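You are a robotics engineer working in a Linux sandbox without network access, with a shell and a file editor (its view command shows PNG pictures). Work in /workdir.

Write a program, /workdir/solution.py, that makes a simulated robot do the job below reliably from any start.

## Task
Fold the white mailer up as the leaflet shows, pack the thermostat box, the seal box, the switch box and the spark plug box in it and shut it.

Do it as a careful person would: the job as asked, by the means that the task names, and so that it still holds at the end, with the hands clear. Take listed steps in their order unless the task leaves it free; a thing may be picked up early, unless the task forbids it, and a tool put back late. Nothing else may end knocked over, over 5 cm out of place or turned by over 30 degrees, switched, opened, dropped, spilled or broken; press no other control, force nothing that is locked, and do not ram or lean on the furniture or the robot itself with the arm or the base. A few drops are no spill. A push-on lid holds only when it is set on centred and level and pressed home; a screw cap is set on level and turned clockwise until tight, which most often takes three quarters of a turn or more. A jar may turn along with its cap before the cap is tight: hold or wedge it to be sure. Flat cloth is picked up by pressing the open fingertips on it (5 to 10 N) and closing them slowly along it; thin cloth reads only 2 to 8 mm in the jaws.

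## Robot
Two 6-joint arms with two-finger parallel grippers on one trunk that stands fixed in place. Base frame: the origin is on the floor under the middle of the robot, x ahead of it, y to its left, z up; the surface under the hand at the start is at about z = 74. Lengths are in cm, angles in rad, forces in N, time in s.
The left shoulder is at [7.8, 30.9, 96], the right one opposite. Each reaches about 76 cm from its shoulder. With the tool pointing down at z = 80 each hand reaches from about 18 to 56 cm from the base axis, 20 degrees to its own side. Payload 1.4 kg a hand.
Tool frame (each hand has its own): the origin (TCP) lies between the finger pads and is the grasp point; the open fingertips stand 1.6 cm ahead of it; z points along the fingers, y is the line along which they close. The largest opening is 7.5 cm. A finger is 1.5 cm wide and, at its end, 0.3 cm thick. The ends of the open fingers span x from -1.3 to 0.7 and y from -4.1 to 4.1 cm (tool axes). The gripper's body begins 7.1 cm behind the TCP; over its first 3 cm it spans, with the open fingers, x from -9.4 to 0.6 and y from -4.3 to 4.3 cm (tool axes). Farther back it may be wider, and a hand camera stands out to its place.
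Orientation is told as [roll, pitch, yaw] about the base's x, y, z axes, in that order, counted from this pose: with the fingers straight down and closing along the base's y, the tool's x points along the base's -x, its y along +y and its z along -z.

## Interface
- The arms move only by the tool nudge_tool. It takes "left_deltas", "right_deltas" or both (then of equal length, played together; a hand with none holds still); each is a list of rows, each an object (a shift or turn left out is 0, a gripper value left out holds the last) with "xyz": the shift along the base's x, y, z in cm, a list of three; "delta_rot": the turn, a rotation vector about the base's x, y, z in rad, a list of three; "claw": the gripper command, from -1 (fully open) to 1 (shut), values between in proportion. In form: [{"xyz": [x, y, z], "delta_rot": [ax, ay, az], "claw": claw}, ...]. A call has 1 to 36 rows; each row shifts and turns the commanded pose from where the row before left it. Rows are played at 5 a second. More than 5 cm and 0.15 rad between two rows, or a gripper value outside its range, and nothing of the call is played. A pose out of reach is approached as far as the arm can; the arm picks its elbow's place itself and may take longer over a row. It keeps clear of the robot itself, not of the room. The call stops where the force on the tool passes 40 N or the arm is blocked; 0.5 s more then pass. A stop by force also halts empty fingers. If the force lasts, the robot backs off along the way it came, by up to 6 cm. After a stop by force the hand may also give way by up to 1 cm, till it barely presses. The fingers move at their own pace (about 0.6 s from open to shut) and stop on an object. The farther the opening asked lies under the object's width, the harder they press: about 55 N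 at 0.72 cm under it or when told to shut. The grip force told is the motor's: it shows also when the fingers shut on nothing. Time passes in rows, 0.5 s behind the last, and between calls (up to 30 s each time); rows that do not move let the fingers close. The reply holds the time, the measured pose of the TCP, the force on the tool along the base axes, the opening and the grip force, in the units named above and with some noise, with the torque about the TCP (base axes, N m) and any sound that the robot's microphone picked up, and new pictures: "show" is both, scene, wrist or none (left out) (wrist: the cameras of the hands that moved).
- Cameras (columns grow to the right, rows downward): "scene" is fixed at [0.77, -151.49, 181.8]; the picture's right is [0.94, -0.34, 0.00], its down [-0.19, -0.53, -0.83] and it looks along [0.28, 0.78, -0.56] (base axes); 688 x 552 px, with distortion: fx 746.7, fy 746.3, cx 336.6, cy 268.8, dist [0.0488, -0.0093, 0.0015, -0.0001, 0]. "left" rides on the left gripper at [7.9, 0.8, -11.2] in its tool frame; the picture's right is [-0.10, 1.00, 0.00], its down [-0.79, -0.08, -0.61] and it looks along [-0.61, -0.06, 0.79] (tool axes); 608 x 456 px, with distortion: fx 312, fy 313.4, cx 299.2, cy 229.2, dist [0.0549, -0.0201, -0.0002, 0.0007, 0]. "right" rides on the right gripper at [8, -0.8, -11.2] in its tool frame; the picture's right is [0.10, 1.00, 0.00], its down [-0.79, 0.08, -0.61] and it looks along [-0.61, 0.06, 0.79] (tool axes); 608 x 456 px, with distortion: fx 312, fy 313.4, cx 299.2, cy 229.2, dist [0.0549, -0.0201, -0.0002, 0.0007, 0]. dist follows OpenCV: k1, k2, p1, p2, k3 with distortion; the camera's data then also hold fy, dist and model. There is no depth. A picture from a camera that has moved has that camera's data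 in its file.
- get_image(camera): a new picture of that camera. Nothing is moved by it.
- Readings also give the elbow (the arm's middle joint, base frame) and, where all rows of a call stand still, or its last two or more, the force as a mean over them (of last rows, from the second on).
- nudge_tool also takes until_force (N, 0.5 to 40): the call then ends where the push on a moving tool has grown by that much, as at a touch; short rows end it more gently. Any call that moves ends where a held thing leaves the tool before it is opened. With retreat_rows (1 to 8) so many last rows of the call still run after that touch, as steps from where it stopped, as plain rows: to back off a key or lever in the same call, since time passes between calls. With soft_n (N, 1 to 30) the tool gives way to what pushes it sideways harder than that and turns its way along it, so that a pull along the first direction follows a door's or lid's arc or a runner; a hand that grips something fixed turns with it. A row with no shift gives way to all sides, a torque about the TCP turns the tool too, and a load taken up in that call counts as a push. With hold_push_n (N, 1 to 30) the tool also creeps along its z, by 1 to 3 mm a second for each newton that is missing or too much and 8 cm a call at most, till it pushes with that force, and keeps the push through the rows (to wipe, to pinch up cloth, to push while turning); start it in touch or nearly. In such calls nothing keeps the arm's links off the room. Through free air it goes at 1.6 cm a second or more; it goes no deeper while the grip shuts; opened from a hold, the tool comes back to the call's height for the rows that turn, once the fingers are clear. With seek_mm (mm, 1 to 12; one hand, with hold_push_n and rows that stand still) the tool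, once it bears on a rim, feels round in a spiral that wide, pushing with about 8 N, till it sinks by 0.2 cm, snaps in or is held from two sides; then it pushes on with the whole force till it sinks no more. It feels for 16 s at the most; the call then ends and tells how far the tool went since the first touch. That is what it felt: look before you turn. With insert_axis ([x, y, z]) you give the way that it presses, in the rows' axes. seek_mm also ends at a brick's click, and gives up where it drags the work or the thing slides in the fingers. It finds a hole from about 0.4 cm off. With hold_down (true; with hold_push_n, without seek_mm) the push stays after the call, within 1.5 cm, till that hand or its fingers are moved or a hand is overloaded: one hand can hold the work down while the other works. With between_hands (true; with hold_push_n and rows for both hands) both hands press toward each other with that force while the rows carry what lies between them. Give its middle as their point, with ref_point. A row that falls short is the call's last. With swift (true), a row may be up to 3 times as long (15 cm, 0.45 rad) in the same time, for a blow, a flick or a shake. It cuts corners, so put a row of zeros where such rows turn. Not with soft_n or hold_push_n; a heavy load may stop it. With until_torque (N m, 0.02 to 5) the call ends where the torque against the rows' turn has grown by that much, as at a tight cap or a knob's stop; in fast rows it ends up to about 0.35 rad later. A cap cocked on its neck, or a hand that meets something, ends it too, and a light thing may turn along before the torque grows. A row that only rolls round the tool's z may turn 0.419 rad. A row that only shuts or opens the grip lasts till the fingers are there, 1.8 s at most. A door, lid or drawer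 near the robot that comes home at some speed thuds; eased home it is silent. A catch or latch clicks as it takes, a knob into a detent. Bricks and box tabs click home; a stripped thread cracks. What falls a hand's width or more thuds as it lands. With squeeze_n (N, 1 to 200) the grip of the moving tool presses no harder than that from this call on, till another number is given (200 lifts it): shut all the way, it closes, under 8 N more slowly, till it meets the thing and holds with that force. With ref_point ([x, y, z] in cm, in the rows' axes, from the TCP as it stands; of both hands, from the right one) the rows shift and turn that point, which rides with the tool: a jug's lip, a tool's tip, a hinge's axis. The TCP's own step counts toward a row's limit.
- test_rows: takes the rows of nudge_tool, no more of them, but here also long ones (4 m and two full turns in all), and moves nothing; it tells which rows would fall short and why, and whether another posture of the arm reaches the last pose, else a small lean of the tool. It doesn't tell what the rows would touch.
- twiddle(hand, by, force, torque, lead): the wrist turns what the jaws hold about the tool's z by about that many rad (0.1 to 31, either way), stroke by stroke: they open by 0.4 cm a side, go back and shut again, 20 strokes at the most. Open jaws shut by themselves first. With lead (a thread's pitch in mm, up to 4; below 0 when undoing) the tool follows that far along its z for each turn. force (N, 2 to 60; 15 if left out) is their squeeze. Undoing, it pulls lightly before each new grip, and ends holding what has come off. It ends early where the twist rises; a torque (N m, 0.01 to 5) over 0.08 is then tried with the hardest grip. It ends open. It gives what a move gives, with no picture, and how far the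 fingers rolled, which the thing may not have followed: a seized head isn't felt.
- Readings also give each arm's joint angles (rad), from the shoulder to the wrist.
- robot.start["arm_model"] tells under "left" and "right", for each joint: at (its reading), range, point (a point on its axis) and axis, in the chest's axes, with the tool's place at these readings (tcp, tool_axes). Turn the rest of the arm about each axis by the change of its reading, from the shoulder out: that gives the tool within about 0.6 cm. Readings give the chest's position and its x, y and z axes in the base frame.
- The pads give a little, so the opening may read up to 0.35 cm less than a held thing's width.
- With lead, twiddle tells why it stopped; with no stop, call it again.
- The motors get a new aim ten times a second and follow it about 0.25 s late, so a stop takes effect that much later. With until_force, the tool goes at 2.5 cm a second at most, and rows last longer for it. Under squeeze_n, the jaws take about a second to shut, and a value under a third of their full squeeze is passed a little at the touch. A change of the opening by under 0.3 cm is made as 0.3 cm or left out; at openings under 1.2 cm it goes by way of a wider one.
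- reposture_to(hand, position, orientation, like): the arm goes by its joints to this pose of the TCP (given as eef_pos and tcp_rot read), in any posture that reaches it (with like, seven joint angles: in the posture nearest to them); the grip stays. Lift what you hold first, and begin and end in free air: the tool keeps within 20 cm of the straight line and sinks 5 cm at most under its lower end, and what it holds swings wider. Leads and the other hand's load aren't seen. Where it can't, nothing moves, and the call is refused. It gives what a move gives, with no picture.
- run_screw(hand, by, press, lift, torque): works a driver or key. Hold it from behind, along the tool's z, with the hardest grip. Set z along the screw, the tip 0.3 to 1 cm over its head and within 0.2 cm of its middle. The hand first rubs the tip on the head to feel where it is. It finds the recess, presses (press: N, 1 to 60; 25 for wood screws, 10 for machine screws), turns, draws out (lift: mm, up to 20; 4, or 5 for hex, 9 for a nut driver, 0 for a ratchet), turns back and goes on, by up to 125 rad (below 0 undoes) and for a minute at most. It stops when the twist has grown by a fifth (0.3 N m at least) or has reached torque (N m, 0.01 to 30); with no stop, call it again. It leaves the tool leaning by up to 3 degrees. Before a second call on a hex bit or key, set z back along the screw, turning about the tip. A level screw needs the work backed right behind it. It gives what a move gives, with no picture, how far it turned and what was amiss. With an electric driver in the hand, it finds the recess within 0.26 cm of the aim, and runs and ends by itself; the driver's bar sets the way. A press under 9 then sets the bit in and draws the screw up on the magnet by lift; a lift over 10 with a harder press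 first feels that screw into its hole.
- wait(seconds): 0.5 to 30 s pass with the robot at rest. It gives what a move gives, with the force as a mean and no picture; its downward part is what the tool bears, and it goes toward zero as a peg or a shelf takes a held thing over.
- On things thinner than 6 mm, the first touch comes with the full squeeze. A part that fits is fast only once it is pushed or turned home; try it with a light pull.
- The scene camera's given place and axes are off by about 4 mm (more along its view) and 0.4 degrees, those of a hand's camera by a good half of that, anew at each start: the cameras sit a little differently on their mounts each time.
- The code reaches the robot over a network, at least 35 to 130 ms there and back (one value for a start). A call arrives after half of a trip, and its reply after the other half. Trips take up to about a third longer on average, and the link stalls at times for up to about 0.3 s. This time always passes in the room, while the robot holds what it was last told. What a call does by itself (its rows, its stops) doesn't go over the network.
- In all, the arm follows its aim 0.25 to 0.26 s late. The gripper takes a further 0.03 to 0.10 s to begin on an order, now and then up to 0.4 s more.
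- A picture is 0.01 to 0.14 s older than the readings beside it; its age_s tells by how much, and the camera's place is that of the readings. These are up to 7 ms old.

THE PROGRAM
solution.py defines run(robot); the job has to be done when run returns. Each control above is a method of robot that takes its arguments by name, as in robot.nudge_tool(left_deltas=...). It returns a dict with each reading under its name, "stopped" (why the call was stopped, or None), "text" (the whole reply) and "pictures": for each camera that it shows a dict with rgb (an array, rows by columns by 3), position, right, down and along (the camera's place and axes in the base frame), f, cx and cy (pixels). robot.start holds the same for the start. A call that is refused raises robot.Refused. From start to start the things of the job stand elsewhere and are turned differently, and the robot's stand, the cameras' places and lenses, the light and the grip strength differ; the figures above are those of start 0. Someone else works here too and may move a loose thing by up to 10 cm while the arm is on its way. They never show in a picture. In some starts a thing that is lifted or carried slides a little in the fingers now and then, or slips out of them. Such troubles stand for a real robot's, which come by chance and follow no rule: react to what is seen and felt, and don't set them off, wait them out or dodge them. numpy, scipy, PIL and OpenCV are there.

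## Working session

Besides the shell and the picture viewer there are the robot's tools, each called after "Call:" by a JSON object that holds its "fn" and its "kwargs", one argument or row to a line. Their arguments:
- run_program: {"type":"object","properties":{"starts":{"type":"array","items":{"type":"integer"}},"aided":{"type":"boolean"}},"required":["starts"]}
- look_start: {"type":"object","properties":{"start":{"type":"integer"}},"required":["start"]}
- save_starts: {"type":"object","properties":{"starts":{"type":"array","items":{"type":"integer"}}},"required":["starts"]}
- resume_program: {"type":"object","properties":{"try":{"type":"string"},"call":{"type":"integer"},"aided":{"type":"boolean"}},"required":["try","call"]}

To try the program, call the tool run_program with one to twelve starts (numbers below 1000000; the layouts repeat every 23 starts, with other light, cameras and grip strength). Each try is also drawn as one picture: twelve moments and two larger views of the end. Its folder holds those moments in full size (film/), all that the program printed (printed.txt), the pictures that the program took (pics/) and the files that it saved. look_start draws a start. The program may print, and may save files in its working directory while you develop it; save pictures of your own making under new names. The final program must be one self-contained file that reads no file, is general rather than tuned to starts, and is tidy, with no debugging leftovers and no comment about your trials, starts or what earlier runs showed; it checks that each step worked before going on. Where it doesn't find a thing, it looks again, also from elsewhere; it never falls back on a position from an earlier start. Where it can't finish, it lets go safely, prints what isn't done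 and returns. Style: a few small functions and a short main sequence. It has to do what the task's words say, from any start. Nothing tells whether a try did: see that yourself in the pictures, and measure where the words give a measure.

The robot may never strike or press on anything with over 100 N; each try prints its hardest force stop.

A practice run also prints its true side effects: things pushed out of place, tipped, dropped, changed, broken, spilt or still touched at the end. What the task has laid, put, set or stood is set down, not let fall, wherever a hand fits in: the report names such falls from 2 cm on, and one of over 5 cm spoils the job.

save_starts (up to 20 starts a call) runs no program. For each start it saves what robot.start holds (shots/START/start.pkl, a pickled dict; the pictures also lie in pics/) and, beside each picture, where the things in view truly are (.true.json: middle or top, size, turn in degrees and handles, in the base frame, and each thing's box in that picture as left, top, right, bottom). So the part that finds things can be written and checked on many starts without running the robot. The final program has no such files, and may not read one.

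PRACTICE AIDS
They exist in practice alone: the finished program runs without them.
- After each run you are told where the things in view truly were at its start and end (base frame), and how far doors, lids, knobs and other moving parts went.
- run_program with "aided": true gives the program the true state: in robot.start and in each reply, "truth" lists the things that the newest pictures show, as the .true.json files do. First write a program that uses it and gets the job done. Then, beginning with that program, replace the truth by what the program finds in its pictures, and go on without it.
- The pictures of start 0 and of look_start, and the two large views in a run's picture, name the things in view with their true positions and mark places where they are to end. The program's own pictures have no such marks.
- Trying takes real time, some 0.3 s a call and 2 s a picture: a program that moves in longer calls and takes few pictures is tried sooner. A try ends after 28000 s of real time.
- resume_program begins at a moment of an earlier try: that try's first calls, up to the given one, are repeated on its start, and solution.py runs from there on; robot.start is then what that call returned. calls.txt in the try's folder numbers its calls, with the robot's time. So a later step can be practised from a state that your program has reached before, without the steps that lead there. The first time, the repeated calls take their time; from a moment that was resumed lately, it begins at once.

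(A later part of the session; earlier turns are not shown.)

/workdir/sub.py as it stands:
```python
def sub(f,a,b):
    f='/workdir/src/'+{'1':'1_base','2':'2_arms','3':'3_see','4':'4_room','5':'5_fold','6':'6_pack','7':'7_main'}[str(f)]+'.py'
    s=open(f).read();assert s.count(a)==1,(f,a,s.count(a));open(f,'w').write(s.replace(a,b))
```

```bash
cd /workdir && ls && cat build && cat e15.py | head -300
```

```text
L
LS
S
SH
__pycache__
bak
build
bx.py
cam.py
crop.py
dev.py
e1.py
e10.py
e11.py
e12.py
e13.py
e14.py
e15.py
e2.py
e3.py
e4.py
e5.py
e6.py
e7.py
e8.py
e9.py
ea.py
ea2.py
ears.py
ec.py
ec2.py
ec3.py
ends.py
ev.py
hf.py
inb.py
jd.py
lg
lk.py
mk
mock.py
ms.py
nb.py
old
pics
pk.py
pp.py
probe.py
prog.py
pv.py
rb.py
rb2.py
rb3.py
replay.py
runs
shape.py
shots
show_truth.py
solution.py
src
start0
sub.py
sv.py
t1.py
t2.py
t3.py
tb.py
v1
x1.py
x2.py
x3.py
#!/bin/bash
# ./build            -> prog.py only;  ./build final -> solution.py;  [CK=...] [STOP=name] ./build dev -> solution.py with dev wrapper
python3 - <<'PY'
import glob
open('prog.py','w').write('\n\n\n'.join(open(f).read().strip('\n') for f in sorted(glob.glob('src/[1-9]*.py')))+'\n')
PY
python3 -m py_compile prog.py || exit 1
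[ "$1" = final ] && cp prog.py solution.py
if [ "$1" = dev ]; then cat prog.py dev.py $EXTRA > solution.py; echo "STOP='$STOP'" >> solution.py
python3 - <<'PY'
import os,pickle,base64,zlib
cks=os.environ.get('CK','').split()
if cks:
    ck=[pickle.load(open(c,'rb')) for c in cks];print('calls',[c['n'] for c in ck])
    open('solution.py','a').write("RESUME='%s'\n"%base64.b64encode(zlib.compress(pickle.dumps(ck))).decode())
PY
python3 -m py_compile solution.py; fi
from sub import sub
sub(2,"""        self.heard, self.retrying, self.busy = '', False, self.left
""","""        self.heard, self.retrying, self.busy, self.obstacles = '', False, self.left, []
""")
sub(2,'''    def read(self, reply):''','''    def held_up(self):
        """How far the fingertips are above their goal."""
        return (self.tip(self.q) - self.tip(self.goal))[2, 3]

    def read(self, reply):''')
sub(3,'''    """One of the things to pack: length, width and height, its tint, and its place (x, y, yaw)."""

    def __init__(self, name, size, tinted, spot, lean=38):
        self.name, self.size, self.tinted, self.spot, self.lean = name, V(*size), tinted, spot, lean
        self.radius, self.place = np.hypot(*size[:2]) / 2, V(0, 0, 0)
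        self.period = 90 if size[0] - size[1] < 0.5 else 180  # the turn after which it looks the same
''','''    """One of the things to pack: its size as it stands, its tint, and its place (x, y, yaw)."""

    def __init__(self, name, size, tinted, spot, lean=38):
        self.name, self.tinted, self.spot, self.lean = name, tinted, spot, lean
        self.size = self.flat = length, width, height = V(*size)
        self.on_edge, on_end = V(height, length, width), V(height, width, length)
        self.stances = [self.flat] + [size for size in (self.on_edge, on_end) if size[2] > height]
        self.radius, self.place = np.hypot(length, width) / 2, V(0, 0, 0)

    @property
    def tipped(self):
        return self.size is not self.flat

    @property
    def period(self):
        """The turn after which it looks the same."""
        return 90 if abs(self.size[0] - self.size[1]) < 0.5 else 180
''')
sub(3,'''    def find(self, views, least=0.56):
        """Take the place on the table where the box's outline fits best, if it fits anywhere."""
        best = least, None
        for view in views:
            view.locate(view.arm.errors)
''','''    def find(self, views, least=0.56, stances=None):
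        """Take the place on the table, and the stance, in which the box's outline fits best, if any."""
        best = least, None, self.size
        for size, view in itertools.product(stances or [self.size], views):
            self.size = size
            view.locate(view.arm.errors)
''')
sub(3,'''                    best = max(best, found, key=lambda pair: pair[0])
        if best[1] is None:
            return False
        self.place = best[1] + V(0, 0, self.period * round((self.place[2] - best[1][2]) / self.period))
''','''                    best = max(best, (*found, size), key=lambda option: option[0])
        _, place, self.size = best
        if place is None:
            return False
        self.place = place + V(0, 0, self.period * round((self.place[2] - place[2]) / self.period))
''')
sub(4,"""            if not box.find(views):
                raise""","""            if not box.find(views) and not box.find(views, 0.56, box.stances):
                raise""")
sub(4,"""    bot.grip(arm, 0, squeeze=10)
    if abs(arm.opening - width) > 0.8:
""","""    if arm.held_up() > 0.6:
        raise Stuck('a finger has come down on something')
    bot.grip(arm, 0, squeeze=10)
    if not box.tipped and width > box.flat[2] and abs(arm.opening - box.flat[2]) < 0.25:
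        box.size = box.on_edge
        raise Stuck(f'the {box.name} stands on edge')
    if abs(arm.opening - width) > 0.8:
""")
sub(4,"""    bot.move(arm, lifted(grip, -0.05), speed=5)
""","""    bot.move(arm, lifted(grip, -0.05), speed=5)
    if arm.held_up() > 1.6 and grip is not arm.taken_at:
        bot.obstacles.append(grip.T[:3, 3])
        raise Stuck('something is in the way of a box')
""")
sub(4,'''    """How far round a point the table is seen to be bare."""
''','''    """How far round a point the table is seen to be bare, with nothing standing out over it."""
''')
sub(4,"""    bare = np.any([view.sample(view.stuff, rings) < 0.5 for view in views], 0)
""","""    bare = np.all([np.any([view.sample(view.stuff, rings + V(0, 0, z)) < 0.5 for view in views], 0)
                   for z in (0, 2.2)], 0)
""")
sub(4,'''def park(bot, mailer, box, views, dislike):
    """Set a box down on a bare spot that is little disliked, turned so that it can be packed."""
    arm, spots = nearest_arm(bot, box), []
    for x in range(37, 64, 2):
        for y in range(-47, -14, 2):
            p = tf(arm.own, [x, y, 0])
            room = clear_radius(views, p) - box.radius
            if room > 1.2:
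                spots.append((dislike(p) - min(room, 3) + x / 4, V(p[0], p[1], arm.bearing(p))))
    holds = grasps(arm, mailer, box, (25, 46, 10, -5), 90 if box.size[0] < 6.5 else 180)
    for _, spot in sorted(spots, key=lambda spot: spot[0]):
        for R, turn in itertools.product(holds, (0, 180, 25, -25, 155, -155)):
            if (reaches(arm, mailer, spot + V(0, 0, turn), R)
                    and reaches(arm, mailer, spot, aim(wrap(2 * turn) / 2, box.lean))):
                if not pick(bot, arm, box, R):
                    return False
                box.place = spot + V(0, 0, turn)
                set_down(bot, arm, box_grip(box.place, R))
                return True
''','''def bare_spots(bot, arm, box, views, dislike):
    """The places on this arm's side that have room for a box, the best first."""
    spots = []
    for x, y in itertools.product(range(37, 64, 2), range(-47, -14, 2)):
        p = tf(arm.own, [x, y, 0])
        room = clear_radius(views, p) - box.radius
        if room > 1.2 and all(np.linalg.norm(p - obstacle) > 7 for obstacle in bot.obstacles):
            spots.append((dislike(p) - min(room, 3) + x / 4, V(p[0], p[1], arm.bearing(p))))
    return [spot for _, spot in sorted(spots, key=lambda pair: pair[0])]


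def park(bot, mailer, box, views, dislike):
    """Set a box down flat on a bare spot that is little disliked, turned so that it can be packed."""
    arm = nearest_arm(bot, box)
    if box.tipped:
        holds = [(R, R @ Ry(tilt), 1.5) for lean, tilt in ((46, 52), (-5, -52), (25, 52))
                 for R in grasps(arm, mailer, box, [lean], 180)]
    else:
        holds = [(R, R, 0.8) for R in grasps(arm, mailer, box, (25, 46, 10, -5), 90 if box.size[0] < 6.5 else 180)]
    for spot in bare_spots(bot, arm, box, views, dislike):
        for (taking, leaving, z), turn in itertools.product(holds, (0, 180, 25, -25, 155, -155)):
            if (reaches(arm, mailer, spot + V(0, 0, turn), leaving)
                    and reaches(arm, mailer, spot, aim(wrap(2 * turn) / 2, box.lean))):
                if not pick(bot, arm, box, taking):
                    return False
                set_down(bot, arm, box_grip(spot + V(0, 0, turn), leaving, z))
                box.place, box.size = spot + V(0, 0, turn), box.flat
                return True
''')
sub(6,"""        if not holds:
            park(""","""        if box.tipped or not holds:
            park(""")
```

```bash
cd /workdir && cat src/4_room.py src/6_pack.py src/7_main.py && cat dev.py mock.py
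```

```text
# ---------------------------------------------------------------- finding things and making room

HOME = (34, -22, 25), aim(40, 5)
FRONT_VIEW = (31, -23.5, 26), aim(12, 11)
LOOKOUTS = [HOME, FRONT_VIEW, ((42, -28, 24), aim(80, 0) @ Rx(8))]
SIDE_VIEWS = [((28, -36, 23), aim(-5, 0)), ((38, -22, 23), aim(-35, 0))]
CALIBRATION = [((33, -14, 20), aim(30, 0)), ((42, -16, 18), aim(100, 0)), ((40, -25, 14), aim(90, 45)),
               ((38, -14, 12), aim(90, 55, -90)), ((36, -8, 12), aim(0, 30)), ((36, -8, 14), aim(90, 28)),
               ((34, -6, 20), aim(-30, 0))]
WORK_ZONES = [(18, 70, -18, 18), (29, 51, -38, 38), (33, 49, 0, 46)]  # x and y ranges, the lid towards +y
TRAY = V(40.5, 0, -90)


def lookout(arm, pose=HOME):
    return Step(arm.own, *pose, w=0)


def go_home(bot, *arms):
    bot.travel({arm: lookout(arm) for arm in arms or bot.arms})


def rise(bot, arms, height):
    """Take the load off and lift the fingertips straight up to a height."""
    starts = {arm: here(arm) for arm in arms}
    for arm in arms:
        arm.bias = np.zeros(6)
    bot.both({arm: [step, lifted(step, max(0, TABLE + height - step.T[2, 3]))]
              for arm, step in starts.items()}, speed=11, rest=0)


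def look(bot, mailer, *flaps):
    """See where the mailer is, and how these flaps stand; from elsewhere too, if need be."""
    for pose in [FRONT_VIEW if mailer.angle['back'] > 35 else HOME] + LOOKOUTS:
        views = scan(bot, bot.arms, [pose])
        if mailer.see(views, flaps):
            return views
        mailer.touched(30)
    raise Stuck('the mailer is not to be seen')


def check_place(bot, mailer, arm):
    """Correct the mailer's place by a close view, and stop if it has been moved."""
    before, view = mailer.pose, bot.view(arm)
    mailer.touched(0.1)
    lost = not mailer.update(view) and mailer.missing(view) and not bot.retrying
    if lost or np.any(V(*gap(before, mailer.pose)) > (3, 12 * D)):
        raise Stuck('the mailer is not where it was')


def approach(bot, mailer, arm, hover):
    """Go to the pose that hover gives, and again if the mailer is then seen a little elsewhere."""
    for _ in range(3):
        step = hover()
        bot.travel({arm: step})
        check_place(bot, mailer, arm)
        if gap(step.T, hover().T)[0] < 1.5:
            return


def survey(bot, mailer):
    """See the flat blank from many poses, which calibrates the arms."""
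    look(bot, mailer)
    for arm in bot.arms:
        for pose in CALIBRATION:
            bot.travel({arm: lookout(arm, pose)})
            mailer.update(bot.view(arm))
        go_home(bot, arm)


def scan(bot, arms, poses):
    views = []
    for pose in poses:
        bot.travel({arm: lookout(arm, pose) for arm in arms})
        views += [bot.view(arm) for arm in arms]
    return views


def find(bot, boxes):
    """Find these boxes on the table; returns the views that it took."""
    views = scan(bot, bot.arms, SIDE_VIEWS)
    if not all([box.find(views) for box in boxes]):
        views += scan(bot, bot.arms, LOOKOUTS)
        for box in boxes:
            if not box.find(views) and not box.find(views, 0.56, box.stances):
                raise Stuck(f'the {box.name} is not to be seen')
    return views


def nearest_arm(bot, box):
    return bot.left if box.place[1] > 0 else bot.right


def box_grip(place, R, z=0.8, back=0, **options):
    return Step(planar(*place), V(0, 0, z) - back * R[:, 2] * (1, 1, 0), R, **options)


def reaches(arm, mailer, place, R):
    """Whether the arm gets to a box here, with its camera clear of the trunk and of a standing lid."""
    x, y, _ = tf(box_grip(place, R).T, [9, 0, -13.5])
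    return (x > 19.5 and (abs(y) > 18 or mailer.angle['back'] < 35)
            and all(arm.solve(box_grip(place, R, *where).T, 0.02) is not None for where in ((0.8, 0), (9.5, 0), (9, 7))))


def grasps(arm, mailer, box, leans, period):
    """Tool axes, in the box's frame, with which the arm can take it."""
    headings = sorted(range(0, 360, period), key=lambda heading: abs(wrap(box.place[2] + heading - arm.bearing(box.place))))
    holds = [aim(heading, lean) for lean in leans for heading in headings]
    return [R for R in holds if reaches(arm, mailer, box.place, R)]


def pick(bot, arm, box, R):
    """Take a box with these tool axes in its frame, and lift it a little."""
    hover, width = box_grip(box.place, R, 9, 7, w=OPEN), box.size @ np.abs(R[:, 1])
    bot.travel({arm: hover})
    view = bot.view(arm)
    there = box.find([view], 0.42) or bot.retrying and box.near(view)
    if not there or np.any(V(*gap(hover.T, box_grip(box.place, R, 9, 7).T)) > (2.5, 0.3)):
        return False
    bot.move(arm, box_grip(box.place, R, 5, 1, w=width + 2.6), box_grip(box.place, R), speed=7, free=True)
    if gap(arm.tip(arm.q), arm.tip(arm.goal))[0] > 0.7:
        bot.settle(arm)
    if arm.held_up() > 0.6:
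        raise Stuck('a finger has come down on something')
    bot.grip(arm, 0, squeeze=10)
    if not box.tipped and width > box.flat[2] and abs(arm.opening - box.flat[2]) < 0.25:
        box.size = box.on_edge
        raise Stuck(f'the {box.name} stands on edge')
    if abs(arm.opening - width) > 0.8:
        raise Stuck(f'the {box.name} is not in the fingers')
    arm.taken_at = box_grip(box.place, R)
    rise(bot, [arm], 5)
    return True


def release(bot, arm, by=1.1):
    arm.taken_at = None
    bot.grip(arm, min(OPEN, arm.opening + by))


def set_down(bot, arm, grip):
    bot.travel({arm: lifted(grip, 4.2)}, speed=14)
    bot.move(arm, lifted(grip, -0.05), speed=5)
    if arm.held_up() > 1.6 and grip is not arm.taken_at:
        bot.obstacles.append(grip.T[:3, 3])
        raise Stuck('something is in the way of a box')
    release(bot, arm, 2.6)
    rise(bot, [arm], 9)


def work_place(mailer):
    """The flat blank is worked on with the lid to that side which is nearer."""
    side = np.sign(np.cos(mailer.place[2] * D))
    return V(39.5, 3 * side, mailer.place[2] + wrap(90 - 90 * side - mailer.place[2]))


def on_the_way(mailer, point, margin):
    """Whether the blank passes within margin of a point as it is slid to its place."""
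    for share in np.linspace(0, 1, 12):
        place = mailer.place + share * (work_place(mailer) - mailer.place)
        x, y, _ = tf(inv(planar(*place)), [*point[:2], TABLE])
        if any(cv2.pointPolygonTest(np.float32(outline), (x, y), True) > -margin
               for *_, outline in PANELS.values()):
            return True
    return False


def depth_in_work_zone(mailer, point, margin):
    x, y = point[0], point[1] * np.sign(work_place(mailer)[1])
    return max(0, *(min(x - x0, x1 - x, y - y0, y1 - y) + margin for x0, x1, y0, y1 in WORK_ZONES))


def clear_radius(views, point):
    """How far round a point the table is seen to be bare, with nothing standing out over it."""
    radii = np.arange(0, 12.0, 0.5)
    rings = np.array([[[point[0] + r * np.cos(t), point[1] + r * np.sin(t), TABLE]
                       for t in np.arange(48) * np.pi / 24] for r in radii])
    bare = np.all([np.any([view.sample(view.stuff, rings + V(0, 0, z)) < 0.5 for view in views], 0)
                   for z in (0, 2.2)], 0)
    return radii[np.argmax(np.r_[bare.mean(1)[:-1] < 0.97, True])]


def bare_spots(bot, arm, box, views, dislike):
    """The places on this arm's side that have room for a box, the best first."""
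    spots = []
    for x, y in itertools.product(range(37, 64, 2), range(-47, -14, 2)):
        p = tf(arm.own, [x, y, 0])
        room = clear_radius(views, p) - box.radius
        if room > 1.2 and all(np.linalg.norm(p - obstacle) > 7 for obstacle in bot.obstacles):
            spots.append((dislike(p) - min(room, 3) + x / 4, V(p[0], p[1], arm.bearing(p))))
    return [spot for _, spot in sorted(spots, key=lambda pair: pair[0])]


def park(bot, mailer, box, views, dislike):
    """Set a box down flat on a bare spot that is little disliked, turned so that it can be packed."""
    arm = nearest_arm(bot, box)
    if box.tipped:
        holds = [(R, R @ Ry(tilt), 1.5) for lean, tilt in ((46, 52), (-5, -52), (25, 52))
                 for R in grasps(arm, mailer, box, [lean], 180)]
    else:
        holds = [(R, R, 0.8) for R in grasps(arm, mailer, box, (25, 46, 10, -5), 90 if box.size[0] < 6.5 else 180)]
    for spot in bare_spots(bot, arm, box, views, dislike):
        for (taking, leaving, z), turn in itertools.product(holds, (0, 180, 25, -25, 155, -155)):
            if (reaches(arm, mailer, spot + V(0, 0, turn), leaving)
                    and reaches(arm, mailer, spot, aim(wrap(2 * turn) / 2, box.lean))):
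                if not pick(bot, arm, box, taking):
                    return False
                set_down(bot, arm, box_grip(spot + V(0, 0, turn), leaving, z))
                box.place, box.size = spot + V(0, 0, turn), box.flat
                return True
    raise Stuck(f'there is no room for the {box.name}')


def make_room(bot, mailer, boxes, sliding):
    """Park the boxes that are in the way of the sliding blank, or else, once, of the folding hands."""
    def dislike(box, p, margin):
        depth = depth_in_work_zone(mailer, p, box.radius + margin - 2)
        return 100 * on_the_way(mailer, p, box.radius + margin) + min(45, 8 * (depth > 0) + 5 * depth)

    borne = dict.fromkeys(boxes, 50 * sliding)
    for _ in range(8):
        views = find(bot, boxes)
        box = next((box for box in boxes if dislike(box, box.place, 1) > borne[box]), None)
        if box is None:
            return
        if park(bot, mailer, box, views, lambda p: dislike(box, p, 2)):
            borne[box] = 50
    raise Stuck('the boxes are in the way')


def drag(bot, mailer, place):
    """Slide the flat blank under the shut fingertips of both hands."""
    start, end = planar(*mailer.place), planar(*place)
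    across = between(start, end, 0.5)[1, :3]
    spots = {arm: way * min(12.5, 9.3 / max(-way[1], 0.01)) + V(0, 0, THICK)
             for arm, way in zip(bot.arms, (across, -across))}

    def at(arm, share, z=0, press=0, pull=0):
        p, ahead = (tf(between(start, end, s), spots[arm]) for s in (share, share + 0.01))
        lean = np.clip((np.linalg.norm((p - arm.points[0])[:2]) - 36) * 1.3, 5, 42)
        push = pull * (ahead - p) / np.linalg.norm(ahead - p) - V(0, 0, press)
        return Step(WORLD, p + V(0, 0, z), aim(arm.bearing(p), lean, -arm.bearing(p)), push, w=0)

    bot.travel({arm: at(arm, 0, 7) for arm in spots})
    mailer.see([bot.view(arm) for arm in spots])
    if np.linalg.norm(start[:2, 3] - mailer.place[:2]) < 2:
        bot.both({arm: [at(arm, 0, 1.5)] for arm in spots}, speed=7, rest=0)
        bot.both({arm: [at(arm, 0), at(arm, 0, 0, 6), at(arm, 0, 0, 12)] for arm in spots}, rest=0)
        for shares in (np.linspace(0, 0.9, 10), [1], [1]):
            bot.firmly({arm: [at(arm, share, 0, 12, 6) for share in shares] for arm in spots}, most=6, speed=7)
        rise(bot, bot.arms, 8)
        mailer.touched(3, place)


def position(bot, mailer, boxes):
    """Bring the blank to where both hands reach all of its flaps, with the boxes out of their way."""
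    make_room(bot, mailer, boxes, sliding=True)
    for _ in range(7):
        look(bot, mailer)
        change = work_place(mailer) - mailer.place
        if np.all(np.abs(change) < (1.5, 2, 7)):
            return make_room(bot, mailer, boxes, sliding=False)
        drag(bot, mailer, mailer.place + change * min(1.05, 55 / (abs(change[2]) + 1)))
    raise Stuck('the blank does not slide to its place')
# ---------------------------------------------------------------- packing and shutting

def work_from(mailer, arm):
    """Let the tray's +x side be this arm's."""
    mailer.face(-arm.own[:3, 1])


def shows(views, mailer, box):
    """Whether a box is seen inside the tray."""
    points = [tf(inv(mailer.pose), p) for view in views for p in box.patches(view, box.spot[3] + box.size[2])]
    return any(abs(x) < 8 and abs(y) < 5 for x, y, _ in points)


def fetch(bot, mailer, box):
    """Take a box as it is to be held in the tray; one that lies awkwardly is first set down anew."""
    for _ in range(4):
        views = find(bot, [box])
        arm = nearest_arm(bot, box)
        holds = grasps(arm, mailer, box, [box.lean], box.period)
        if box.tipped or not holds:
            park(bot, mailer, box, views, lambda p: 100 * (abs(p[1]) < 27))
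        elif pick(bot, arm, box, holds[0]):
            return arm
    raise Stuck(f'the {box.name} cannot be taken')


def pack(bot, mailer, box):
    """Set a box down at its spot in the tray, on the side of the arm that brings it."""
    arm = fetch(bot, mailer, box)
    work_from(mailer, arm)
    entry, x, y, z = box.spot

    def at(*p):
        return Step(mailer.pose, V(*p), Rx(17) @ aim(180, box.lean) if box.lean < 30 else aim(90, box.lean))

    bot.travel({arm: at(21, -4, 5)}, speed=14)
    bot.move(arm, at(17, -4, 5), at(15, -4, 9.5), speed=10, free=True)
    check_place(bot, mailer, arm)
    bot.move(arm, at(entry, -2, 9.5), at(entry, y - 0.5, 8), at(entry, y, z + 2.1), at(x, y, z + 2.1),
             speed=10, free=True)
    bot.settle(arm)
    bot.move(arm, at(x, y, z + 0.75 + 0.3 * (box.lean < 30)), speed=4)
    release(bot, arm)
    bot.move(arm, at(x, y - 1.5, 9), at(x + 6, -6, 12), speed=12, rest=0)
    mailer.touched(0.2)
    return shows(look(bot, mailer), mailer, box)


def tuck_grip(mailer, out=1.6, tuck=None, lid=None, **options):
    """The fingers on both faces of the tuck flap, so far out from its crease."""
    angles = mailer.angle | {name: angle for name, angle in (('tuck', tuck), ('lid', lid)) if angle is not None}
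    slope = angles['back'] - 90 + angles['lid'] + angles['tuck']
    return Step(mailer.pose, tf(folded(angles)['tuck'], (2.5, 20.91 + out, 0.15)), Rx(slope) @ aim(180, 28), **options)


def take_tuck(bot, mailer, arm):
    """Grip the tuck flap from the +x side and press the tray down by it."""
    approach(bot, mailer, arm, lambda: tuck_grip(mailer, 9, w=5))
    bot.move(arm, tuck_grip(mailer), speed=7, free=True)
    bot.grip(arm, 0, squeeze=40)
    if not 0.1 < arm.opening < 0.6:
        raise Stuck('the tuck flap is not in the fingers')
    bot.move(arm, tuck_grip(mailer, push=(0, 0, -10), rows=3))
    mailer.touched(0.3)


def leave_tuck(bot, mailer, arm):
    bot.move(arm, here(arm), rest=0)
    bot.grip(arm, 4)
    bot.move(arm, tuck_grip(mailer, 9), speed=12, rest=0)


def fold_wing(bot, mailer, arm):
    holder = bot.other(arm)
    work_from(mailer, holder)
    take_tuck(bot, mailer, holder)
    work_from(mailer, arm)
    fold_in(bot, mailer, arm, '+wing', 16, 3.7, lambda share: aim(168 - 38 * share, 62, 14 - 10 * share), -22, 170)
    work_from(mailer, holder)
    leave_tuck(bot, mailer, holder)
    work_from(mailer, arm)
    look(bot, mailer, '+wing')
    return mailer.angle['+wing'] > 92 - 6 * bot.retrying


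def fold_tuck(bot, mailer, arm):
    work_from(mailer, arm)
    take_tuck(bot, mailer, arm)
    brace(bot, mailer, bot.other(arm))
< truncated lines 353-543 >
...  for x in (t['things'] if isinstance(t, dict) else t):
            n = x['name']
            if 'now' in x and n.startswith('white'):
                n = n[13:]; pre = ''
                if n.startswith(('left', 'right')): pre = n[0].upper(); n = n.split(' ', 1)[1]
                s.T[pre + SHORT[n]] = x['now']; s.fresh.add(pre + SHORT[n])
            elif 'centre' in x and 'yaw' in x:
                k = 'M' if n == 'white mailer' else n.split()[0][:6]
                s.T[k] = V(*x['centre'][:2], x['yaw'], x['centre'][2] - 74, x['tilt']); s.fresh.add(k)
    def changes(s):
        o = []
        for k, v in s.T.items():
            old = s.shown.get(k)
            if np.ndim(v):
                if old is None or np.any(np.abs(v - old) > (.25, .25, 1.5, .25, 1.5)): o.append('%s(%.1f %.1f %.0f z%.1f t%.0f)' % (k, *v)); s.shown[k] = v
            elif abs(v - (old or 0)) >= 3: o.append('%s=%.0f' % (k, v)); s.shown[k] = v
        return ' '.join(o)
    def __getattr__(s, k):
        def f(*a, **kw):
            s.n += 1; r = getattr(s.r, k)(*a, **kw); s.note(r); s.clock = r.get('clock', s.clock)
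            extra = [t for t in r.get('text', '').split('\n') if t and k != 'get_image' and not t.startswith(('left_', 'right_', 'chest', 'clock', 'left joints', 'right joints', 'stops so far'))]
            o = ''
            if 'bot' in DEV and k == 'nudge_tool':
                B = DEV['mailer'].pose
                for arm in DEV['bot'].arms:
                    if arm.name + '_deltas' in kw:
                        q = np.array(r[arm.name + '_joint angles'])[JOINTS]; p = tf(inv(B), arm.tip(q)[:3, 3]); g = tf(inv(B), arm.tip(arm.goal)[:3, 3])
                        o += ' %s(%.1f %.1f %.1f)e(%.1f %.1f %.1f)F(%.0f %.0f %.0f)o%.2f' % (arm.name[0].upper(), *p, *(p - g), *(B[:3, :3].T @ r[arm.name + '_ft_force']), r[arm.name + '_opening'])
            if k != 'get_image': log('%d t%.0f %s%s |' % (s.n, s.clock, where(), o), s.changes(), '>>' + str(extra) if extra else '')
            return r
        return f
_view = Bot.view
def view(self, arm):
    picture = self.robot.get_image(camera=arm.name)['pictures'][arm.name]
    v = View(arm, picture); v.n = self.robot.n; M = DEV['mailer']
    with open('views.pkl', 'ab') as f:
        pickle.dump(dict(n=v.n, arm=arm.name, q=arm.q, backlash=arm.backlash, where=where(), T=dict(self.robot.T), fresh=self.robot.fresh, cam={k: x for k, x in picture.items() if k != 'rgb'},
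                         mailer={k: x for k, x in M.__dict__.items() if k != 'arms'}), f)
    return v
Bot.view = view
def true_angle(M, name):
    T = DEV['bot'].robot.T
    if name[0] in '+-': return T.get('RL'[int((name[0] == '+') != (M.mirror[0, 0] > 0))] + MINE[name[1:]])
    return T.get(MINE[name])
_fit, _update, _find, _judge = Mailer.fit, Mailer.update, Box.find, Mailer.judge
def fit(self, *a):
    r = _fit(self, *a); DEV.setdefault('shares', []).append('%.2f' % r[0]); return r
def update(self, v):
    t0 = _time.process_time(); DEV['shares'] = []; ok = _update(self, v); T = DEV['bot'].robot.T
    e = self.place - T['M'][:3] if 'M' in T else self.place.copy(); e[2] = wrap(e[2])
    bad = ' '.join('%s %.0f/%.0f' % (n, self.angle[n], true_angle(self, n)) for n in FLAPS if true_angle(self, n) is not None and abs(self.angle[n] - true_angle(self, n)) > 4)
    log('%d   see %s %s %s %s err(%.2f %.2f %.1f) sd %.2f cpu %.1f' % (v.n, v.arm.name[0], where(), '/'.join(DEV['shares']), 'ok' if ok else 'NO', *e, np.sqrt(self.cov[48, 48] + self.cov[49, 49]), _time.process_time() - t0), bad)
    return ok
def find_box(self, views, *a):
    t0 = _time.process_time(); ok = _find(self, views, *a); t = DEV['bot'].robot.T.get(self.name.split()[0][:6])
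    e = self.place - t[:3] if t is not None else self.place.copy(); e[2] = (e[2] + self.period / 2) % self.period - self.period / 2
    log('%d   box %s %s %s err(%.2f %.2f %.0f) cpu %.1f' % (views[-1].n, self.name[:6], where(), 'ok' if ok else 'NO', *e, _time.process_time() - t0))
    return ok
def judge(self, views, flap):
    a = self.angle[flap]; r = _judge(self, views, flap)
    if r: log('  JUDGE', flap, round(a), '->', self.angle[flap], 'true', true_angle(self, flap))
    return r
Mailer.fit, Mailer.update, Box.find, Mailer.judge = fit, update, find_box, judge
_stuck = Stuck.__init__
def stuck(self, *a): log('STUCK', where(), *a); _stuck(self, *a)
Stuck.__init__ = stuck
_run, _job, _attempt, _Bot, _Mailer = run, job, attempt, Bot.__init__, Mailer.__init__
class Done(Exception): pass
class Noted:
    def __init__(s, step, f): s.step, s.f = step, f
    def __call__(s, *a): return s.f(*a)
    def __eq__(s, o): return s.step is o
def bot_init(self, robot): _Bot(self, robot); DEV['bot'] = self
def mailer_init(self, arms): _Mailer(self, arms); DEV['mailer'] = self
Bot.__init__, Mailer.__init__ = bot_init, mailer_init
def job(bot, boxes):
    steps = _job(bot, boxes); DEV['steps'] = list(steps); DEV['boxes'] = steps[1][2]; ck = DEV.get('ck')
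    if ck:
        for arm, d in zip(bot.arms, ck['arms']): arm.__dict__.update(d)
        DEV['mailer'].__dict__.update(ck['mailer']); bot.reply = ck['reply']; bot.robot.T.update(ck['T'])
        for box, p in zip(DEV['boxes'], ck['boxes']): box.place = p
        steps = steps[[s[0] for s in steps].index(ck['name']):]
    return steps
def attempt(bot, mailer, boxes, step, *arguments):
    k, name = next((k, s[0]) for k, s in enumerate(DEV['steps']) if s[1] is step and all(a is b for a, b in zip(s[2:], arguments)) and not DEV.get(k))
    DEV[k] = True
    slim = lambda r: {k: v for k, v in r.items() if k not in ('truth', 'text', 'pictures')}
    start = dict(slim(bot.robot.start), text='', pictures={n: {k: v for k, v in p.items() if k != 'rgb'} for n, p in bot.robot.start['pictures'].items()})
    pickle.dump(dict(name=name, n=bot.robot.n, start=start, reply=slim(bot.reply), arms=[a.__dict__ for a in bot.arms], T=bot.robot.T,
                     mailer={k: v for k, v in mailer.__dict__.items() if k != 'arms'}, boxes=[b.place for b in DEV['boxes']]), open('ck%02d.pkl' % k, 'wb'))
    if STOP and STOP in name: raise Done()
    log('## %d %s (call %d)' % (k, name, bot.robot.n))
    def noted(*a):
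        r = step(*a)
        if r is not None and not r: log('NOT OK', name)
        return r
    noted.step = step
    _attempt(bot, mailer, boxes, Noted(step, noted), *arguments)
def run(robot):
    robot = Counted(robot)
    if RESUME:
        ck = DEV['ck'] = min(pickle.loads(zlib.decompress(base64.b64decode(RESUME))), key=lambda c: sum(np.abs(np.array(c['reply'][k]) - robot.start[k]).sum() for k in ('left_joint angles', 'right_joint angles')) + abs(c['reply']['clock'] - robot.start['clock']) / 100); robot.start = ck['start']; robot.n = ck['n']
    try:
        _run(robot); log('END')
    except Done: log('STOPPED')
    except Exception: log('CRASH', traceback.format_exc()); print(traceback.format_exc())
import sys,pickle,json,glob,os
import prog
from shape import *
np.set_printoptions(precision=1,suppress=True,linewidth=200)
def truth(n):
    T={}
    for f in sorted(glob.glob(f'shots/{n}/pics/*.true.json')):
        for t in json.load(open(f))['things']:
            if 'now' not in t and 'centre' in t: T[t['name']]=t
    return T
def block(c,size,yaw): return tf(frame(c,Rz(yaw)),box((-.5,.5),(-.5,.5),(-.5,.5))*size)
class Mock:
    class Refused(Exception): pass
    def __init__(s,start,every=3):
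        s.start=pickle.load(open(f'shots/{start}/start.pkl','rb'));s.arms={n:Arm(s.start,n) for n in ('left','right')}
        for a in s.arms.values(): a.qc=a.at.copy()
        s.t=0;s.n=0;s.every=every;s.T=truth(start);s.low=[];s.pics=0;s.last=None
        s.others={k:block(t['centre'],t['size'],t['yaw']) for k,t in s.T.items() if not k.endswith((' box','mailer')) and 'size' in t}
    def reply(s):
        r=dict(stopped=None,text='heard: click',clock=s.t,pictures={});w=[x[0] for x in s.stack()]
        for n,a in s.arms.items():
            q=np.zeros(7);q[JOINTS]=a.q;r[n+'_joint angles']=list(q);o=a.opening
            if o<.1:
                if 'pick' in w: o=s.local('pick','width')
                if {'take_front','take_tuck'}&set(w): o=.25
                if 'take_wall' in w: o=.9
            if 'peel' in w: o=max(o,5.5)
            if o!=a.opening and s.moved==n and 'pick' in w: a.floor=o
            if 'release' in w and s.moved==n: a.floor=0
            if getattr(a,'floor',0): o=a.opening=max(a.opening,a.floor)
            r[n+'_opening']=o
        return r
    def to(s,a,T):
        a.command=T;a.errors=np.zeros((4,6));q=a.ik(T@frame(TIP),a.qc,.05)
        if q is None: s.say('unreachable',a.name,T[:3,3])
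        else: a.qc=q
        if a.ideal: a.q=a.ideal.pop(0)
    def say(s,*a):
        o=' '.join(map(str,('  ',[f'{n}:{l}' for n,l in s.stack()][::-1])+a)).replace("'",'')
        print(o)
    def check(s,worst):
        P={n:arm_pieces(a,a.qc,a.opening) for n,a in s.arms.items()}
        d=dist(P['left'],P['right'],3)
        if d[1]:
            m=d[0]-(2 if 'm4' in d else 1.2 if 'm5' in d else 0)
            if m<worst.get('arms',(.8,))[0]: worst['arms']=(round(float(m),1),)+d[1:]
        w=[x[0] for x in s.stack()];travel=s.local('travel','goals') is not None
        M=s.mailer;pl=folded(M.angle)
        panels={k:tf(M.pose@pl[k],[(x,y,z) for x,y in PANELS[k][3] for z in (0,.3)]) for k in PANELS}
        mine=s.local('pack','box') or s.local('park','box');boxes={b.name[:6]:block([*b.place[:2],74+b.size[2]/2],b.size,b.place[2]) for b in s.boxes if b is not mine and not getattr(b,'gone',0)}
        for n,a in s.arms.items():
            if n not in s.active: continue
            errors=s.bot.arms[n=='right'].errors;a.errors=errors
            q=a.q+(errors[:3]*a.error_terms(a.q)).sum(0)
            H=arm_pieces(a,q,a.opening)
            if s.bot.arms[n=='right'].taken_at and getattr(a,'floor',0) and mine: H['load']=tf(a.tip(a.q)@frame(R=s.held.T),box((-.5,.5),(-.5,.5),(0,1))*mine.size-[0,0,.8])
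            if s.local('pick','R') is not None: s.held=s.local('pick','R')
            if not {'position','survey','pack'}&set(w):
                for v in H.values():
                    if v[:,2].min()<77.4: s.low.append((w[-1],v[v[:,2]<77.4][:,:2]))
            if min(v[:,2].min() for v in H.values())<108:
                hard={k:v for k,v in H.items() if travel or k[0]!='f' or k=='fore'}
                for name,things,parts,lim in (('',panels if travel or 'ALL' in os.environ else {},hard,.7),('',s.others,H,1),('',boxes,H,.4)):
                    for pn,pv in things.items():
                        d=dist(parts,{pn:pv},lim)
                        if d[1] and d[0]<worst.get(n[0]+' '+pn,(9,))[0]: worst[n[0]+' '+pn]=(round(float(d[0]),1),d[1])
            del P[n]['upper'];d=dist(P[n],BODY,1.2)
            if d[1] and d[0]<worst.get(n+' body',(9,))[0]: worst[n+' body']=(round(float(d[0]),1),d[1])
            z,k=min((v[:,2].min()-74,k) for k,v in H.items() if k[:2] not in('f0','f1','lo'))
            if a.tip(a.q)[2,3]>73.6 and z<worst.get(n+' table',(.4,))[0]: worst[n+' table']=(round(float(z),1),k)
    def frames(s):
        f=sys._getframe()
        while f:
            if f.f_code.co_filename.endswith('prog.py'): yield f
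            f=f.f_back
    def local(s,fn,name): return next((f.f_locals.get(name) for f in s.frames() if f.f_code.co_name==fn),None)
    def stack(s): return [(f.f_code.co_name,f.f_lineno) for f in s.frames() if f.f_code.co_name not in('send','move','travel','both','play','run','attempt','firmly')]
    def nudge_tool(s,left_deltas=None,right_deltas=None,**kw):
        w={};n=len(left_deltas or right_deltas);s.n+=1;s.moved='left' if left_deltas else 'right'
        s.active=[k for k,r in (('left',left_deltas),('right',right_deltas)) if r]
        for k in range(n):
            for a,rows in ((s.arms['left'],left_deltas),(s.arms['right'],right_deltas)):
                if rows:
                    r=rows[k];s.to(a,frame(a.command[:3,3]+r['xyz'],rotation(r['delta_rot'])@a.command[:3,:3]));a.opening=max((1-r['claw'])*3.75,getattr(a,'floor',0))
                    if s.local('release','by'): a.opening=(1-r['claw'])*3.75
            if s.every and (n-1-k)%s.every==0: s.check(w)
        s.t+=n*.2+.6
        if w: s.say(w)
        return s.reply()
    def wait(s,seconds): s.t+=seconds;return s.reply()
def simulate(start,every=3,stop=None):
    r=Mock(start,every);bot=Bot(r);r.bot=bot;r.mailer=mailer=Mailer(bot.arms);steps=job(bot,the_boxes());r.boxes=steps[1][2]
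    t=r.T['white mailer'];mailer.state[48:51]=[*t['centre'][:2],t['yaw']]
    for b in r.boxes: t=r.T[b.name];b.place=V(*t['centre'][:2],t['yaw'])
    def view(s,arm): r.pics+=1;return None
    Bot.view=view;Mailer.update=lambda s,v:True;Mailer.missing=lambda s,v:False;Mailer.judge=lambda *a:False;Mailer.ear_is_in=lambda *a:True
    Box.find=lambda s,views,*a:not getattr(s,'gone',0)
    Box.patches=lambda s,v,h:[mailer.pose[:3,3]]
    def rel(bot,arm,by=1.1):
        b=r.local('pack','box');arm.taken_at=None
        if b and not r.local('park','box'): b.gone=1
        if r.local('park','box'): b=r.local('park','box');print('   park',b.name,'->',b.place,'in pack' if r.local('pack','box') else '');b.gone=0
        r.arms[arm.name].floor=0;bot.grip(arm,min(OPEN,arm.opening+by))
    prog.release=rel
    def clear(views,p):
        pl=folded({});things=list(r.others.values())+[block([*b.place[:2],75],b.size,b.place[2]) for b in r.boxes]+[tf(mailer.pose,[(x,y,0) for x,y in PANELS[k][3]]) for k in PANELS]
        d=min(-cv2.pointPolygonTest(cv2.convexHull(np.float32(v[:,:2])),(float(p[0]),float(p[1])),True) for v in things)
        return min(d-.5,11.5)
    prog.clear_radius=clear
    for a in r.arms.values(): a.ideal=[]
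    order=Arm.order.__dict__.get('orig',Arm.order);memo={}
    def noting(s,q,wrench): o=order(s,q,wrench);memo[o.tobytes()]=q;return o
    noting.orig=order;Arm.order=noting
    send=Bot.send.__dict__.get('orig',Bot.send)
    def sending(s,orders,**kw):
        T={a:a.command for a in orders}
        for k in range(len(next(iter(orders.values())))):
            P={a:a.chain(O[k][0])[0] for a,O in orders.items()};parts=1+int(max(np.max(V(*gap(T[a],P[a]))/V(4.8,.145)) for a in P));T=P
            for a,O in orders.items(): r.arms[a.name].ideal+=[memo.get(O[k][0].tobytes(),a.goal)]*parts
        return send(s,orders,**kw)
    sending.orig=send;Bot.send=sending
    Arm.learn_friction=lambda s:None
    for name,fn,*args in steps:
        try: ok=fn(bot,mailer,*args)
        except Stuck as e:
            import traceback;print('FAIL',name,e,[f'{f.name}:{f.lineno}' for f in traceback.extract_tb(e.__traceback__)][1:]);break
        if ok is False: print('   not ok',name)
        if stop and stop in name: break
    print('start',start,'time',round(r.t),'calls',r.n,'pics',r.pics,'place',mailer.place)
    return r
if __name__=='__main__':
    for n in sys.argv[1].split(','): simulate(int(n),int(os.environ.get('EVERY',3)),sys.argv[2] if len(sys.argv)>2 else None)
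```

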